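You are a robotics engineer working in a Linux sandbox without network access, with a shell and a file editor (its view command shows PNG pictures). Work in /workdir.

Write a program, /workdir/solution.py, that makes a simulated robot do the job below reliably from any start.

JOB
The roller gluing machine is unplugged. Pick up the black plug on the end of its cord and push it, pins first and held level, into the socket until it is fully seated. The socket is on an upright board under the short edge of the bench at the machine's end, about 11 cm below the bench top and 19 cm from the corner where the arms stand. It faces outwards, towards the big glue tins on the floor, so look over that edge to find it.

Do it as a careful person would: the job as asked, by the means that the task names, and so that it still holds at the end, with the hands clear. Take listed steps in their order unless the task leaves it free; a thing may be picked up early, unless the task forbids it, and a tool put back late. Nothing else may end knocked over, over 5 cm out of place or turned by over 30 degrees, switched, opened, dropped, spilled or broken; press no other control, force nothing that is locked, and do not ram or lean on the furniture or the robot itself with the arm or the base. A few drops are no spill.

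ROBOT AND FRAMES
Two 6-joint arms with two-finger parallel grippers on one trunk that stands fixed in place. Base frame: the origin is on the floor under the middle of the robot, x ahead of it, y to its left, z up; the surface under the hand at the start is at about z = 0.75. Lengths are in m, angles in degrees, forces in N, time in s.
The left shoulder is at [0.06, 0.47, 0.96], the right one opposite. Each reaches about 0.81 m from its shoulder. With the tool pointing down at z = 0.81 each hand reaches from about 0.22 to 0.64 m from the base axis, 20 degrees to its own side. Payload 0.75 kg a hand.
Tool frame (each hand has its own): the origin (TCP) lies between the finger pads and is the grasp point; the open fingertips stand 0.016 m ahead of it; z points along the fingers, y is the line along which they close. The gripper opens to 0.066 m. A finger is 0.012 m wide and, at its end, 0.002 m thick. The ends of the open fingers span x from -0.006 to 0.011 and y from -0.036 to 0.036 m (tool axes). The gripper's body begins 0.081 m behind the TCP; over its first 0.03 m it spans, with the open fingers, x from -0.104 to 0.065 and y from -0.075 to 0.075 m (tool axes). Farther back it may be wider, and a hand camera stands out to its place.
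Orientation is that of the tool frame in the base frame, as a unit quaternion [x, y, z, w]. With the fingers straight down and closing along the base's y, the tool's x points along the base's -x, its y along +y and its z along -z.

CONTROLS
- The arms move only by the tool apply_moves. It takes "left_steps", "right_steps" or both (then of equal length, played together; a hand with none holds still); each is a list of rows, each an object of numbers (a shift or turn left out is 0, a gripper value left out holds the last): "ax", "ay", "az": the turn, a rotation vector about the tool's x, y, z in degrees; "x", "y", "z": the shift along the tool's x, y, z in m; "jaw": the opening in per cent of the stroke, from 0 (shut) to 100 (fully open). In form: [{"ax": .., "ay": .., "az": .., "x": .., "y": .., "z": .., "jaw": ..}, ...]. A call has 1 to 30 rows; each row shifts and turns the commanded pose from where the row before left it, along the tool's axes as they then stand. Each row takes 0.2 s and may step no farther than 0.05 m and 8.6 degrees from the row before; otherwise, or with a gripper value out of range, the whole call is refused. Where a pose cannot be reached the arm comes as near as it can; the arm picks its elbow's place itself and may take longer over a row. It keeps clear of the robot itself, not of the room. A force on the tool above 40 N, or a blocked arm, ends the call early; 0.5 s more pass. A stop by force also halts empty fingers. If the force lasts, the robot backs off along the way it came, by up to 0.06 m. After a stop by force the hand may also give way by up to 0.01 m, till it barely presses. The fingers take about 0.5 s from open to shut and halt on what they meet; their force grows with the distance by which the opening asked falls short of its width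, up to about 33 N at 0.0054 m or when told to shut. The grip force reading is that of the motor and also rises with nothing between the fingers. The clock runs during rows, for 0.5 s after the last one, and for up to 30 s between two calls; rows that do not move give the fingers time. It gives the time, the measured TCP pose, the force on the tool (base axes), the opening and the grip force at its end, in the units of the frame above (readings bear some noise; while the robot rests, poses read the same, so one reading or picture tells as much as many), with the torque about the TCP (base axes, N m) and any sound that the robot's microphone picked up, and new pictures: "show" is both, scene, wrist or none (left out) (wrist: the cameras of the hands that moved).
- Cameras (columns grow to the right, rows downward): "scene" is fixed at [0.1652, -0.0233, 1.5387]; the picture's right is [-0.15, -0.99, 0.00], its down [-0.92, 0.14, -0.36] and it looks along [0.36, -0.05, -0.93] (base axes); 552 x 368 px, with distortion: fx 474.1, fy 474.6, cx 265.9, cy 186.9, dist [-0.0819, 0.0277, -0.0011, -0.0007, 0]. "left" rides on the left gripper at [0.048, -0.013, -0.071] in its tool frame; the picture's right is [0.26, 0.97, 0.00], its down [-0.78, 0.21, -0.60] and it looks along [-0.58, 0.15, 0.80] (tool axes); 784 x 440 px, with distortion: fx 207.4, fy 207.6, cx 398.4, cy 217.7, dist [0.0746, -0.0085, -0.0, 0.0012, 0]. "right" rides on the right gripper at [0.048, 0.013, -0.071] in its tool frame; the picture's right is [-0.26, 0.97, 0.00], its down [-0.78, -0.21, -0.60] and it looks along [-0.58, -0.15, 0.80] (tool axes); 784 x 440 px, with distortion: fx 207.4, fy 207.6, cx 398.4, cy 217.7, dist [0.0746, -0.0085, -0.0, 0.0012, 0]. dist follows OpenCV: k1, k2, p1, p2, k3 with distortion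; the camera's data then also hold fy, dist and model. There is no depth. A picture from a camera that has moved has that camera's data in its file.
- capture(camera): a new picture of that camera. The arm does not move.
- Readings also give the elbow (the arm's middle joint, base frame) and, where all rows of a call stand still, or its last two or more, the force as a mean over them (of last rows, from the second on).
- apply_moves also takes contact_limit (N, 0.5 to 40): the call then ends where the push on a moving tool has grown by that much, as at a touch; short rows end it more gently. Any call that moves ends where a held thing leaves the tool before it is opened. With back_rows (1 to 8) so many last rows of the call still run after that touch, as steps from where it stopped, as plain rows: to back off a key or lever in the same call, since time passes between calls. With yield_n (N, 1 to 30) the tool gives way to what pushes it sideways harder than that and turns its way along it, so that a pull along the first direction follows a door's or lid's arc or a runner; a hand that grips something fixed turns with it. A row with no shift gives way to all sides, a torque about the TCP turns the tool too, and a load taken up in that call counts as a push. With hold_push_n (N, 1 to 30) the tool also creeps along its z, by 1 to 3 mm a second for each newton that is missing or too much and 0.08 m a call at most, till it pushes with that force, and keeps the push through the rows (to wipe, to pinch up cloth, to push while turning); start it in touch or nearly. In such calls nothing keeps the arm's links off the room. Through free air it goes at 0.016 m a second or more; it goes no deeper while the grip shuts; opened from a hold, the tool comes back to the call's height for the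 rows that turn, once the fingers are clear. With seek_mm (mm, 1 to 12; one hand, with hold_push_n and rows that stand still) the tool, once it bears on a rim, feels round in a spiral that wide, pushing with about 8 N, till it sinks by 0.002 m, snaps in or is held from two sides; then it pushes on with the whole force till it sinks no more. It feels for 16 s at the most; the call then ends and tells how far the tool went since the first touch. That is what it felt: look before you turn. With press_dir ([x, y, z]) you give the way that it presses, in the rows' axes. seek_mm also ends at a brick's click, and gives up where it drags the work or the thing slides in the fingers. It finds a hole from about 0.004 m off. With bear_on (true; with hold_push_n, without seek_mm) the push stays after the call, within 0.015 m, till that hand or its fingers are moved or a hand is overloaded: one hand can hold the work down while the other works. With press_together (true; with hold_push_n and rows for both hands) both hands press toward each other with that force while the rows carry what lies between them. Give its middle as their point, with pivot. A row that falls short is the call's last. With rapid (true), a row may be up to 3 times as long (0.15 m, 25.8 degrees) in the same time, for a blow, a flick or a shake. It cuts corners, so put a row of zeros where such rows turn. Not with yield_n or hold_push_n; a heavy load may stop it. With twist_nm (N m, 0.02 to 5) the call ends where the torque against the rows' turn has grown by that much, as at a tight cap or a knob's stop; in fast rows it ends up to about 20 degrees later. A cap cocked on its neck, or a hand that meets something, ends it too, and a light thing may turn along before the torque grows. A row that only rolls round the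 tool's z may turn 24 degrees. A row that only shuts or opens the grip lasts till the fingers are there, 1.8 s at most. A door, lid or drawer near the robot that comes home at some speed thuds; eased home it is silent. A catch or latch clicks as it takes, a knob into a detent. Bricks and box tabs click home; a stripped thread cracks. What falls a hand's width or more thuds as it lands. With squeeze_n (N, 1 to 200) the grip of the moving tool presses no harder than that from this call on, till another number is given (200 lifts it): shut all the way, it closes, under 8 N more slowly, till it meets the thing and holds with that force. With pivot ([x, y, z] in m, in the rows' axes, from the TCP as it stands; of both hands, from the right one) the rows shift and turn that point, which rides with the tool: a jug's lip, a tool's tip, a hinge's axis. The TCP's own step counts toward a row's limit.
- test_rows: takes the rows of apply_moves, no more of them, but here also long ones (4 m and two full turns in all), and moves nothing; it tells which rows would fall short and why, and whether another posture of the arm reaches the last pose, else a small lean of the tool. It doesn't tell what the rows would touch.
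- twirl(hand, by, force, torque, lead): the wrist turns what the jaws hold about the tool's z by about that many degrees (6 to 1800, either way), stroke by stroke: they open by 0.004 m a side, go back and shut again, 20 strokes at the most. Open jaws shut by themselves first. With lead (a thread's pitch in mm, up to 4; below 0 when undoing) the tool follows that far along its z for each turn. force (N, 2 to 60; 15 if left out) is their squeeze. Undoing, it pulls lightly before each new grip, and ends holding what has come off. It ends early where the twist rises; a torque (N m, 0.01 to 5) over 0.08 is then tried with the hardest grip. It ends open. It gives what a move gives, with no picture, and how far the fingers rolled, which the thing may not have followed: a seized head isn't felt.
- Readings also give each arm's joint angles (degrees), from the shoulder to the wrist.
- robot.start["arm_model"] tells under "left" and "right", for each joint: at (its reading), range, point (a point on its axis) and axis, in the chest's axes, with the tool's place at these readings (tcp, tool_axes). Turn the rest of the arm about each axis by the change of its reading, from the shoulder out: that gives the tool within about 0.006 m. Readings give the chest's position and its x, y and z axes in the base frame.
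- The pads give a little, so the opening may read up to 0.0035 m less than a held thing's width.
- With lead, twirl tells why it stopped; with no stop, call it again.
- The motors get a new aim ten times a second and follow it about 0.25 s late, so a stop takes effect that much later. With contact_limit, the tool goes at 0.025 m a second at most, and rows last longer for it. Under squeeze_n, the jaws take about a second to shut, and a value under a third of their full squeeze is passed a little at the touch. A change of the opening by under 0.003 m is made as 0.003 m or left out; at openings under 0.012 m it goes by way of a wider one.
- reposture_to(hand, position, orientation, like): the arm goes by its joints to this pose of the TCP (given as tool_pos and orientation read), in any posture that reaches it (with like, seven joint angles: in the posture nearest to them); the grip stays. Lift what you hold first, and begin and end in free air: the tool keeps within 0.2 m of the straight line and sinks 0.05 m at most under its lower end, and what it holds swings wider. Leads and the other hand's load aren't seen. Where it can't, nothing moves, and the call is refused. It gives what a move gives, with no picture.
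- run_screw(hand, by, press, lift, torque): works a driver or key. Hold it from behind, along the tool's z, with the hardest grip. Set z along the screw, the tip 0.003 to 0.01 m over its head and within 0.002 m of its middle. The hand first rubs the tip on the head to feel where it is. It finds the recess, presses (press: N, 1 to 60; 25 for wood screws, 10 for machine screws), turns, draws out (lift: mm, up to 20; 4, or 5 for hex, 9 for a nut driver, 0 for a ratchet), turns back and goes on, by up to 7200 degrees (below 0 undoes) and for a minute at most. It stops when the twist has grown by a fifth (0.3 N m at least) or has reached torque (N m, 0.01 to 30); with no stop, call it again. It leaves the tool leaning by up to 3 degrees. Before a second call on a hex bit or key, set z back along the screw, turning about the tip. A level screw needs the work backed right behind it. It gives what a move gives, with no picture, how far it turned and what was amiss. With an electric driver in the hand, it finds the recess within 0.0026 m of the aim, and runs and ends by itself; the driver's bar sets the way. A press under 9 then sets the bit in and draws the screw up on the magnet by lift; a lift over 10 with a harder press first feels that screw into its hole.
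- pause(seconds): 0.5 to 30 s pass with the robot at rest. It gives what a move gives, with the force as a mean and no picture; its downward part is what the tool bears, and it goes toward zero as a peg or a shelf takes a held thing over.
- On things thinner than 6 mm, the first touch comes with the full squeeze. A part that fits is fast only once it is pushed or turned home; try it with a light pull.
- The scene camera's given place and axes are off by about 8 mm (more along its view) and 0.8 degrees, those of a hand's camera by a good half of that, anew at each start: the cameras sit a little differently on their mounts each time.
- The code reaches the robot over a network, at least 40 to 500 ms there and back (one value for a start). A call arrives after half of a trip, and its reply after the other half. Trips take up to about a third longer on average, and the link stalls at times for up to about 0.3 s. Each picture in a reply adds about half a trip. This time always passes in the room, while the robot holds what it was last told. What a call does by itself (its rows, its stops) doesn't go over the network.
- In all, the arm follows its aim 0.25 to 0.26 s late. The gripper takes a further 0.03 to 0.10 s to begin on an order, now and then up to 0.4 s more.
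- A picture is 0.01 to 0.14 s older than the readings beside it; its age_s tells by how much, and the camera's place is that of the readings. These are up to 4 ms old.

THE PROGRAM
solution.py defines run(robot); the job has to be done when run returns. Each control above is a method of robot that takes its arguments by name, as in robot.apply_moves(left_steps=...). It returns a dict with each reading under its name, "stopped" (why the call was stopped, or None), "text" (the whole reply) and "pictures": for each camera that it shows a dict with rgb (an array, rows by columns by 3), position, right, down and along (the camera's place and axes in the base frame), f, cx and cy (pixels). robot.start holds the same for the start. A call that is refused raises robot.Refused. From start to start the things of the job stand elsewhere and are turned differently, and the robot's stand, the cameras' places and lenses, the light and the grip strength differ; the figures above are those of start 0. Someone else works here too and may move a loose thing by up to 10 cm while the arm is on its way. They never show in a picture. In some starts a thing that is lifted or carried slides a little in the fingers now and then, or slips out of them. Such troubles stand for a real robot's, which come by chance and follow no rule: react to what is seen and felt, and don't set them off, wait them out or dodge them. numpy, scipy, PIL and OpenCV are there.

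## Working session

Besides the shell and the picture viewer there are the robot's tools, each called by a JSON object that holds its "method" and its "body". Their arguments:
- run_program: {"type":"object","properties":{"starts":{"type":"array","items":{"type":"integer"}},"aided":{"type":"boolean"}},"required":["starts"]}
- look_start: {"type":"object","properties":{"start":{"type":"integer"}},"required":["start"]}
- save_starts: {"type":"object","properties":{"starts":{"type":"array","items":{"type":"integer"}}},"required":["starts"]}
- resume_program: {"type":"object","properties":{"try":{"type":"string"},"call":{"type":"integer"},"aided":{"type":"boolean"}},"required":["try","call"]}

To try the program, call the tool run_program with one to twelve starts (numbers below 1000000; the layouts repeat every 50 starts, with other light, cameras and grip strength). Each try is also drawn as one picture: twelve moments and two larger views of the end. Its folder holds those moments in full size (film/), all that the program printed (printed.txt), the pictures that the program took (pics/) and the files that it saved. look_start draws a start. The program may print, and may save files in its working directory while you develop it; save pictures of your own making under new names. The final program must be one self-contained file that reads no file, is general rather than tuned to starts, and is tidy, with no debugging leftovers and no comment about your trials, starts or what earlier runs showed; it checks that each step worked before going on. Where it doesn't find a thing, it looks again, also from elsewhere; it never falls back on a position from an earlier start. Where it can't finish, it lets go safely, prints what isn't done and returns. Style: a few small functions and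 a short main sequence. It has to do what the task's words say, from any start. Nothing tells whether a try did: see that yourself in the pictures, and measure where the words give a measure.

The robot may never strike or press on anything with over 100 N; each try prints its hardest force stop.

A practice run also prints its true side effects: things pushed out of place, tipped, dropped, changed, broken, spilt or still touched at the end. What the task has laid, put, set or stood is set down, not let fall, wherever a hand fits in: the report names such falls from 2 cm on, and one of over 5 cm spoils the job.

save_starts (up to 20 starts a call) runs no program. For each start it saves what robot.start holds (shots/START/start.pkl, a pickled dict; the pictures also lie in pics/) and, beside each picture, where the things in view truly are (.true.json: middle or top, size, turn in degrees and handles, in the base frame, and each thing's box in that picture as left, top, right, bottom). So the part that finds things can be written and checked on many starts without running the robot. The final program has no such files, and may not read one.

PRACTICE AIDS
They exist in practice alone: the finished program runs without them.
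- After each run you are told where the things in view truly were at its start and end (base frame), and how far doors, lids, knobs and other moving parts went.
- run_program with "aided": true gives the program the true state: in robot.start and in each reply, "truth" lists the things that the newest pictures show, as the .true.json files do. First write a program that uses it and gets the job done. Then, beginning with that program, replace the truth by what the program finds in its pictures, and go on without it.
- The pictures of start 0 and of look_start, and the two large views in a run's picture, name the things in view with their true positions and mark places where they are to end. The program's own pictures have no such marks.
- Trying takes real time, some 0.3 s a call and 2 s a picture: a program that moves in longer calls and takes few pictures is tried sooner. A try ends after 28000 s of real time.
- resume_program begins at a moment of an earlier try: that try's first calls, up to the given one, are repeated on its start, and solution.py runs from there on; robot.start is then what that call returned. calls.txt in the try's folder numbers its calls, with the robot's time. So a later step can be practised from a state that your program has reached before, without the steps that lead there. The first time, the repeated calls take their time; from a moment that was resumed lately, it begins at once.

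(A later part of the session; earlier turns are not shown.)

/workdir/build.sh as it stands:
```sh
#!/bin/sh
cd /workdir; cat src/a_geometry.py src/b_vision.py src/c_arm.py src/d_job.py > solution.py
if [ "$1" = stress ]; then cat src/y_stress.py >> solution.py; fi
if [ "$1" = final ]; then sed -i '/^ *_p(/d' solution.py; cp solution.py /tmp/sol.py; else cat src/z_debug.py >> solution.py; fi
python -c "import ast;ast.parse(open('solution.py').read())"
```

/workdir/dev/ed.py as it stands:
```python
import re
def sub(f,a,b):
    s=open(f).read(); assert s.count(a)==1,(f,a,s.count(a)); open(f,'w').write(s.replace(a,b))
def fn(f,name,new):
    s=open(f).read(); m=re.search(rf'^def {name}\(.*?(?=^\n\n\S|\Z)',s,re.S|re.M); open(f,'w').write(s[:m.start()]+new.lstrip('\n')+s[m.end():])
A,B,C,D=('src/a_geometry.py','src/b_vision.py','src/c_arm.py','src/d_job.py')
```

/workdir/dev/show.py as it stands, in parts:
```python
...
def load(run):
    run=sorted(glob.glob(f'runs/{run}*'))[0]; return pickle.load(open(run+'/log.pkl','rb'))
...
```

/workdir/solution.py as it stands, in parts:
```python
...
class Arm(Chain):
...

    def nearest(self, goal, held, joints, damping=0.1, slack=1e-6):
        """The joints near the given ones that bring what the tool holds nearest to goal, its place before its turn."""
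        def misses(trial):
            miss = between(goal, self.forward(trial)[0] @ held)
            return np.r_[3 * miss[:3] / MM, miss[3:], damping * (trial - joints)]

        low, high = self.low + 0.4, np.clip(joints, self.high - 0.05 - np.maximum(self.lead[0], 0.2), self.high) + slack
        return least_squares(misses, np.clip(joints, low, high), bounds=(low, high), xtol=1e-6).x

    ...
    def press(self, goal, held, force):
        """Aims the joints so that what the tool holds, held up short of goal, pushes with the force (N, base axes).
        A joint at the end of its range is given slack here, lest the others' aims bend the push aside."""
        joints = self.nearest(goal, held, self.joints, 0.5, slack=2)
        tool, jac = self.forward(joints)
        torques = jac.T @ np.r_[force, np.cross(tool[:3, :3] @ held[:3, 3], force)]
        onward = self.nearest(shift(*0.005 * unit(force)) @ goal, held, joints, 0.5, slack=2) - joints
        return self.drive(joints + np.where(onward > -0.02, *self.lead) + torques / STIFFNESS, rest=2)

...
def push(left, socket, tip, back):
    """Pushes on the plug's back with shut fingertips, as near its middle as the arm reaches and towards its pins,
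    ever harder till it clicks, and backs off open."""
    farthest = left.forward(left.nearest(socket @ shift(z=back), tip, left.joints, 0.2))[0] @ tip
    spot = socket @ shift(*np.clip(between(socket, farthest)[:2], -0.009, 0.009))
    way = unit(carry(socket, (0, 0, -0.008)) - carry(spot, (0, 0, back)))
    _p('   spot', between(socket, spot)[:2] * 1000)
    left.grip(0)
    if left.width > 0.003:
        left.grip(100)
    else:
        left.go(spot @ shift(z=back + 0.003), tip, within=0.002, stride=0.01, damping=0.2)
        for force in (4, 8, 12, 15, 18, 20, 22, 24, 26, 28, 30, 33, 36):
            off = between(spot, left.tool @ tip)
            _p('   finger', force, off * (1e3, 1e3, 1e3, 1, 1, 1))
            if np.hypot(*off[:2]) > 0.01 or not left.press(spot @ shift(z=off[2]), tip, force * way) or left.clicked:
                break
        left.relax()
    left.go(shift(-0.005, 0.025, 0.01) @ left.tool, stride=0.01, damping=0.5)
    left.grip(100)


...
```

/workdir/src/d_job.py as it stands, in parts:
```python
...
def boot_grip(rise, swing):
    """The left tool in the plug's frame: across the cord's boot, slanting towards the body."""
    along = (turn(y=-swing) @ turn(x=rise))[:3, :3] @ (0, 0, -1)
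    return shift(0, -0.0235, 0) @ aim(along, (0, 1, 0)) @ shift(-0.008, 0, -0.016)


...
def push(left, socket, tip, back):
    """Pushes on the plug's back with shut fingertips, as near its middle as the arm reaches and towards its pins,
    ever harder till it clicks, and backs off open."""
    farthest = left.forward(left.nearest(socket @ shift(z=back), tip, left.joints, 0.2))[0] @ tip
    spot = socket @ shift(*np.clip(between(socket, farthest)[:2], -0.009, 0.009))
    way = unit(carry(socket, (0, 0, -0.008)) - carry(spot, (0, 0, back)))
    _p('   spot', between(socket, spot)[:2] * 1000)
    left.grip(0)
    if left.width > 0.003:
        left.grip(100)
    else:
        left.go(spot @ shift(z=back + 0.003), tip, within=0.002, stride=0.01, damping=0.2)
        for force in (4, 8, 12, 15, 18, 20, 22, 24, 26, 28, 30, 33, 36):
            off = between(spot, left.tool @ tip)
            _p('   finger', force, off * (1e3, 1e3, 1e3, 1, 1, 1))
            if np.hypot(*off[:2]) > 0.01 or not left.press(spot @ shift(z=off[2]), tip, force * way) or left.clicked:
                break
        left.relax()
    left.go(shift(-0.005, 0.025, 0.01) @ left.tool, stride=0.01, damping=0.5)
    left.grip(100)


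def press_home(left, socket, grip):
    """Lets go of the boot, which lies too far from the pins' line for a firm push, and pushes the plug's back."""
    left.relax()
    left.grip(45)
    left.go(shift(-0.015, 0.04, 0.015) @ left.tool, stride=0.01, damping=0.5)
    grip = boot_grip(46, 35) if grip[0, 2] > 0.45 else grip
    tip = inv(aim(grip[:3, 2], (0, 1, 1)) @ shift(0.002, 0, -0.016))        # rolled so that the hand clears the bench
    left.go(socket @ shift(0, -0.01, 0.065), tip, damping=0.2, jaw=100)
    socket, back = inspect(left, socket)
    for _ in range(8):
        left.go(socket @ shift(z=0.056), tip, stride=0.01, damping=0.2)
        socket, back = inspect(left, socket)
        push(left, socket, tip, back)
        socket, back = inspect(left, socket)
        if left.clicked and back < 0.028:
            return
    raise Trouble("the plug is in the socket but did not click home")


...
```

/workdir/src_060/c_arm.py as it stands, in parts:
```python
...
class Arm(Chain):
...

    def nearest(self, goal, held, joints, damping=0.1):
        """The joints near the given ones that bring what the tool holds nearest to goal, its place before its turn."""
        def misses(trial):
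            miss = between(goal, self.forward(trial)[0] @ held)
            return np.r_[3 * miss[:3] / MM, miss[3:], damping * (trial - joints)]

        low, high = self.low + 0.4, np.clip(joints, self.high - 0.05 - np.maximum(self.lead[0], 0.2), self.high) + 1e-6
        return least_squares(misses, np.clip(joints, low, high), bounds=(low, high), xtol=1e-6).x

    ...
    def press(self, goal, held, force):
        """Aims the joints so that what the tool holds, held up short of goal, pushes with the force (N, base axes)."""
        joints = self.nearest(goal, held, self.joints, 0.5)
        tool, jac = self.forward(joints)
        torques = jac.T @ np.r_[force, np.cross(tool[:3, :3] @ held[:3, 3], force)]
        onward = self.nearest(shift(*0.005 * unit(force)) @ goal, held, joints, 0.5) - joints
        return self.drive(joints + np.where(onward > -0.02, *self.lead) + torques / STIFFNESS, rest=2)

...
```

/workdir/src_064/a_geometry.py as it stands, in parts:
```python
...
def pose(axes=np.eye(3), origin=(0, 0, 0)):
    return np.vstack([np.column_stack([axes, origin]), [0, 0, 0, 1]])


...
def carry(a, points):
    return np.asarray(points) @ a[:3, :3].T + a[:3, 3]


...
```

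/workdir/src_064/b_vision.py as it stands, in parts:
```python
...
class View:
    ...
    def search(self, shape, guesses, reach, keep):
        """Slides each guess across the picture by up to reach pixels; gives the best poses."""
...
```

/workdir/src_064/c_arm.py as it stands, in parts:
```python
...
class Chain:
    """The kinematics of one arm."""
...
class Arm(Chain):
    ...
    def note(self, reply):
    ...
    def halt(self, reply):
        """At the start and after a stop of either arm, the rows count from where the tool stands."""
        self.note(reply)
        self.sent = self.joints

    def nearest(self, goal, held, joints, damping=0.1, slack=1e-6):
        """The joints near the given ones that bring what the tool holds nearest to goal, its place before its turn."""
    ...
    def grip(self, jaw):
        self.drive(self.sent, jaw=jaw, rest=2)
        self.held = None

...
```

```bash
cd /workdir && cat > dev/push3.py <<'E'
import re,sys,numpy as np
# compact push trace: force: contact x,y,z | shoulder | reading
for run in sys.argv[2:]:
    print('==',run); n=0; row=[]
    for l in open(f'runs/{run}/debug.txt'):
        v=lambda p:np.array(re.search(p+r'\[([^\]]*)\]',l).group(1).split(),float)
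        if l.startswith('   spot'):
            n+=1
            if n>int(sys.argv[1]): break
            spot=v(''); row=[f'spot {spot[0]:.0f},{spot[1]:.0f}']
        m=re.match(r'   finger (\d+)',l)
        if m: c=v('')[:3]+np.r_[spot,0]; row.append(f'({c[0]:.0f},{c[1]:.0f},{c[2]:.0f}) {m.group(1)}N')
        if 'push>press' in l and '!!' not in l:
            F=v('F');q=v(' q'); row[-1]+=f' s{q[1]:.1f} F{F[0]:.0f},{F[1]:.0f},{F[2]:.0f}'
        if '!!' in l and row: row[-1]+=' SNAP' if 'snap' in l else ' STOP'
        if l.startswith('   tips 0') and row:
            print(' |'.join(row),f'j4={q[3]:.0f} j5={q[4]:.0f} ->',l.split(']')[-1].strip()); row=[]
E
python dev/push3.py 4 066_start309 066_start459 066_start359 066_start409
```

```text
== 066_start309
spot -4,-6 |(-6,-6,38) 4N s69.8 F-9,6,9 |(-6,-9,34) 8N s69.9 F-11,14,13 |(-2,-14,31) 12N s70.3 F-11,20,14 |(4,-17,31) 15N j4=52 j5=12 -> T-13/91
spot -5,-7 |(-6,-7,36) 4N s69.9 F-8,4,8 |(-10,-8,30) 8N s69.9 F-12,17,14 |(-1,-14,31) 12N s70.1 F-11,19,14 |(-1,-14,30) 15N s70.1 F-12,23,16 |(-0,-15,31) 18N s70.4 F-12,26,16 |(1,-14,31) 20N s70.4 F-10,26,15 |(1,-14,31) 22N s70.4 F-12,27,15 |(2,-14,31) 24N j4=48 j5=12 -> T-14/91
spot -5,-7 |(-6,-8,34) 4N s69.8 F-10,6,10 |(-7,-10,30) 8N s70.0 F-14,18,13 |(-2,-14,30) 12N s70.2 F-12,20,13 |(-3,-13,30) 15N s70.3 F-14,24,15 |(-2,-12,31) 18N s70.3 F-9,23,12 |(-3,-12,30) 20N s70.5 F-10,26,14 |(-2,-11,31) 22N s70.5 F-9,27,13 |(-2,-11,31) 24N s70.5 F-11,29,14 |(-1,-11,31) 26N s70.6 F-9,29,13 |(-0,-11,32) 28N s70.6 F-0,25,8 |(0,-11,32) 30N s70.6 F-12,34,14 |(-2,-10,31) 33N STOP s70.7 F-13,35,15 j4=37 j5=13 -> T-15/91
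spot -6,-9 |(-8,-11,33) 4N s69.4 F-7,3,8 |(-9,-13,28) 8N s69.5 F-9,13,11 |(-4,-17,28) 12N s69.5 F-8,16,12 |(-3,-18,28) 15N j4=58 j5=10 -> T-15/90
== 066_start459
spot -5,-6 |(-5,-7,38) 4N s69.9 F-15,14,12 |(-5,-7,38) 8N s69.9 F-17,19,13 |(-5,-7,37) 12N s70.2 F-15,19,12 |(-6,-9,33) 15N s70.4 F-19,29,14 |(-3,-11,33) 18N STOP s70.6 F-20,32,14 j4=25 j5=12 -> T-15/91
spot -7,-9 |(-9,-10,35) 4N s69.1 F-12,7,8 |(-7,-14,30) 8N s69.5 F-16,19,12 |(-2,-17,31) 12N s69.6 F-15,20,11 |(-2,-16,31) 15N s69.6 F-16,24,12 |(-2,-15,31) 18N s69.8 F-16,28,13 |(-2,-15,32) 20N s69.8 F-12,26,10 |(-2,-15,32) 22N s69.8 F-13,28,12 |(-2,-15,32) 24N STOP s69.9 F-18,32,12 j4=14 j5=10 -> T-15/91
spot -7,-9 |(-7,-11,34) 4N s69.3 F-11,6,9 |(-8,-14,28) 8N s69.3 F-15,17,13 |(-2,-19,29) 12N j4=30 j5=8 -> T-15/90
spot -7,-9 |(-9,-10,33) 4N s69.5 F-9,4,9 |(-7,-14,28) 8N s69.6 F-12,15,14 |(2,-20,28) 12N j4=46 j5=9 -> T-15/91
== 066_start359
spot -4,-5 |(-5,-5,40) 4N s69.8 F-8,8,11 |(-7,-6,36) 8N s70.3 F-10,14,14 |(-4,-10,32) 12N s70.5 F-11,21,16 |(1,-12,31) 15N s70.5 F-7,22,15 |(1,-12,31) 18N s70.7 F-10,25,16 |(1,-12,30) 20N s70.7 F-10,27,16 |(2,-12,30) 22N s70.7 F-9,29,16 |(2,-12,31) 24N s70.7 F-6,29,15 |(2,-12,31) 26N s70.7 F-6,30,16 |(2,-12,31) 28N s70.8 F-9,33,16 |(2,-12,31) 30N STOP s70.8 F-8,35,17 j4=51 j5=12 -> T-17/91
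spot -7,-9 |(-8,-11,32) 4N s69.4 F-7,3,8 |(-11,-12,27) 8N s69.6 F-8,13,12 |(-3,-18,27) 12N j4=56 j5=10 -> T-17/90
spot -7,-9 |(-9,-10,30) 4N s69.7 F-6,2,6 |(-10,-11,25) 8N s69.8 F-8,11,11 |(-4,-18,22) 12N s69.8 F-6,13,11 |(-2,-24,17) 15N j4=60 j5=11 -> T-17/91
spot -7,-9 |(-9,-9,29) 4N s69.7 F-6,3,8 |(-9,-12,24) 8N s69.8 F-8,11,10 |(-4,-18,21) 12N s69.8 F-8,14,12 |(-2,-23,17) 15N j4=62 j5=11 -> T-18/91
== 066_start409
spot -5,-7 |(-4,-6,37) 4N s70.1 F-6,3,5 |(-11,-4,33) 8N s70.2 F-9,14,12 |(-7,-10,29) 12N s70.2 F-9,20,15 |(-2,-14,29) 15N s70.2 F-7,21,14 |(-1,-14,29) 18N s70.2 F-9,25,16 |(-1,-14,29) 20N s70.3 F-8,25,15 |(-1,-14,28) 22N s70.3 F-3,24,12 |(-1,-14,28) 24N s70.3 F-5,27,15 |(-1,-14,28) 26N s70.3 F-6,28,13 |(-2,-14,28) 28N s70.3 F-8,32,16 |(-2,-14,28) 30N s70.3 F-6,34,18 |(-1,-14,28) 33N SNAP s70.4 F-2,29,15 j4=60 j5=12 -> T-19/91
```

```bash
cd /workdir && python - <<'E'
exec(open('dev/ed.py').read())
sub(D,"for force in (4, 8, 12, 15, 18, 20, 22, 24, 26, 28, 30, 33, 36):","for force in (6, 12, 17, 20, 22, 24, 26, 28, 31, 34, 37):")
sub(D,"boot_grip(46, 35) if grip[0, 2]","boot_grip(42, 38) if grip[0, 2]")
sub(C,'''the rows count from where the tool stands."""
        self.note(reply)
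        self.sent = self.joints''','''the rows count from where the tool stands, or as near as
        the joints' ranges allow."""
        self.note(reply)
        self.sent = self.nearest(self.tool, np.eye(4), self.joints) if any(self.joints > self.high) else self.joints''')
E
./build.sh
```

```text
(no output)
```

{"method": "run_program", "body": {"starts": [309,359,409,459], "aided": true}}

```text
start 309: the program ran to its end; ended at 173 s after 81 calls; force stops 0; side effects: none; picture: runs/067_start309/film.png
truly, at the start (base frame, m): roller gluing machine plug middle [0.523, -0.136, 0.771], turned -85.0 degrees; socket middle [0.53, -0.052, 0.64], turned -180.0 degrees; wooden mallet middle [0.794, -0.366, 0.804], turned 151.0 degrees
truly, at the end (base frame, m): roller gluing machine plug middle [0.53, -0.038, 0.64], turned 1.0 degrees; socket middle [0.53, -0.052, 0.64], turned -180.0 degrees; roller gluing machine cord middle [0.662, -0.027, 0.684]; tangle of rubber bands middle [0.715, -0.17, 0.769], turned 105.0 degrees; white work tray middle [0.665, -0.435, 0.765], turned 90.0 degrees; rubber band tin middle [0.766, -0.245, 0.769], turned 105.0 degrees; wooden mallet middle [0.794, -0.366, 0.804], turned 151.0 degrees; batch card middle [0.652, -0.62, 0.759], turned 99.0 degrees; glued block of batch cards middle [0.648, -0.625, 0.755], turned 92.0 degrees
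The plug is seated in the socket.

start 359: the program ran to its end; ended at 312 s after 179 calls; force stops 2, the hardest at 40 N; side effects: none; picture: runs/067_start359/film.png
truly, at the start (base frame, m): roller gluing machine plug middle [0.523, -0.136, 0.771], turned -85.0 degrees; socket middle [0.53, -0.052, 0.64], turned -180.0 degrees
truly, at the end (base frame, m): roller gluing machine plug middle [0.53, -0.037, 0.64], turned 2.0 degrees; socket middle [0.53, -0.052, 0.64], turned -180.0 degrees; white work tray middle [0.665, -0.435, 0.765], turned 90.0 degrees; wooden mallet middle [0.794, -0.366, 0.804], turned 151.0 degrees; batch card middle [0.652, -0.62, 0.759], turned 99.0 degrees; glued block of batch cards middle [0.648, -0.625, 0.755], turned 92.0 degrees
The plug is not seated: the plug is in the socket but did not click home.

start 409: the program ran to its end; ended at 1153 s after 684 calls; force stops 5, the hardest at 40 N; side effects: none; picture: runs/067_start409/film.png
truly, at the start (base frame, m): roller gluing machine plug middle [0.523, -0.136, 0.771], turned -85.0 degrees; socket middle [0.53, -0.052, 0.64], turned -180.0 degrees; wooden mallet middle [0.794, -0.366, 0.804], turned 151.0 degrees; tangle of rubber bands middle [0.715, -0.17, 0.769], turned 105.0 degrees; tangle of rubber bands middle [0.737, -0.254, 0.769], turned 105.0 degrees
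truly, at the end (base frame, m): roller gluing machine plug middle [0.53, -0.037, 0.64], turned 1.0 degrees; socket middle [0.53, -0.052, 0.64], turned -180.0 degrees; white work tray middle [0.665, -0.435, 0.765], turned 90.0 degrees; wooden mallet middle [0.794, -0.366, 0.804], turned 151.0 degrees; batch card middle [0.652, -0.62, 0.759], turned 99.0 degrees; glued block of batch cards middle [0.648, -0.625, 0.755], turned 92.0 degrees
Once more: the plug left the right hand.
Once more: the pins did not go into the holes.
Once more: the plug was not lifted.
Once more: the pins did not go into the holes.
The plug is not seated: the plug is in the socket but did not click home.

start 459: the program ran to its end; ended at 156 s after 87 calls; force stops 0; side effects: none; picture: runs/067_start459/film.png
truly, at the start (base frame, m): roller gluing machine plug middle [0.523, -0.136, 0.771], turned -85.0 degrees; socket middle [0.53, -0.052, 0.64], turned -180.0 degrees; wooden mallet middle [0.794, -0.366, 0.804], turned 151.0 degrees; white work tray middle [0.665, -0.435, 0.765], turned 90.0 degrees; tangle of rubber bands middle [0.737, -0.254, 0.769], turned 105.0 degrees; tangle of rubber bands middle [0.759, -0.335, 0.769], turned 105.0 degrees; tangle of rubber bands middle [0.715, -0.17, 0.769], turned 105.0 degrees; rubber band tin middle [0.766, -0.245, 0.769], turned 105.0 degrees; glue pot lid middle [0.82, -0.459, 0.834], turned 90.0 degrees; batch card middle [0.652, -0.62, 0.759], turned 99.0 degrees; glued block of batch cards middle [0.648, -0.625, 0.755], turned 92.0 degrees
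truly, at the end (base frame, m): roller gluing machine plug middle [0.53, -0.037, 0.64], turned 1.0 degrees; socket middle [0.53, -0.052, 0.64], turned -180.0 degrees; roller gluing machine cord middle [0.663, -0.026, 0.664]; white work tray middle [0.665, -0.435, 0.765], turned 90.0 degrees; rubber band tin middle [0.766, -0.245, 0.769], turned 105.0 degrees; wooden mallet middle [0.794, -0.366, 0.804], turned 151.0 degrees; batch card middle [0.652, -0.62, 0.759], turned 99.0 degrees; glued block of batch cards middle [0.648, -0.625, 0.755], turned 92.0 degrees
The plug is seated in the socket.
```

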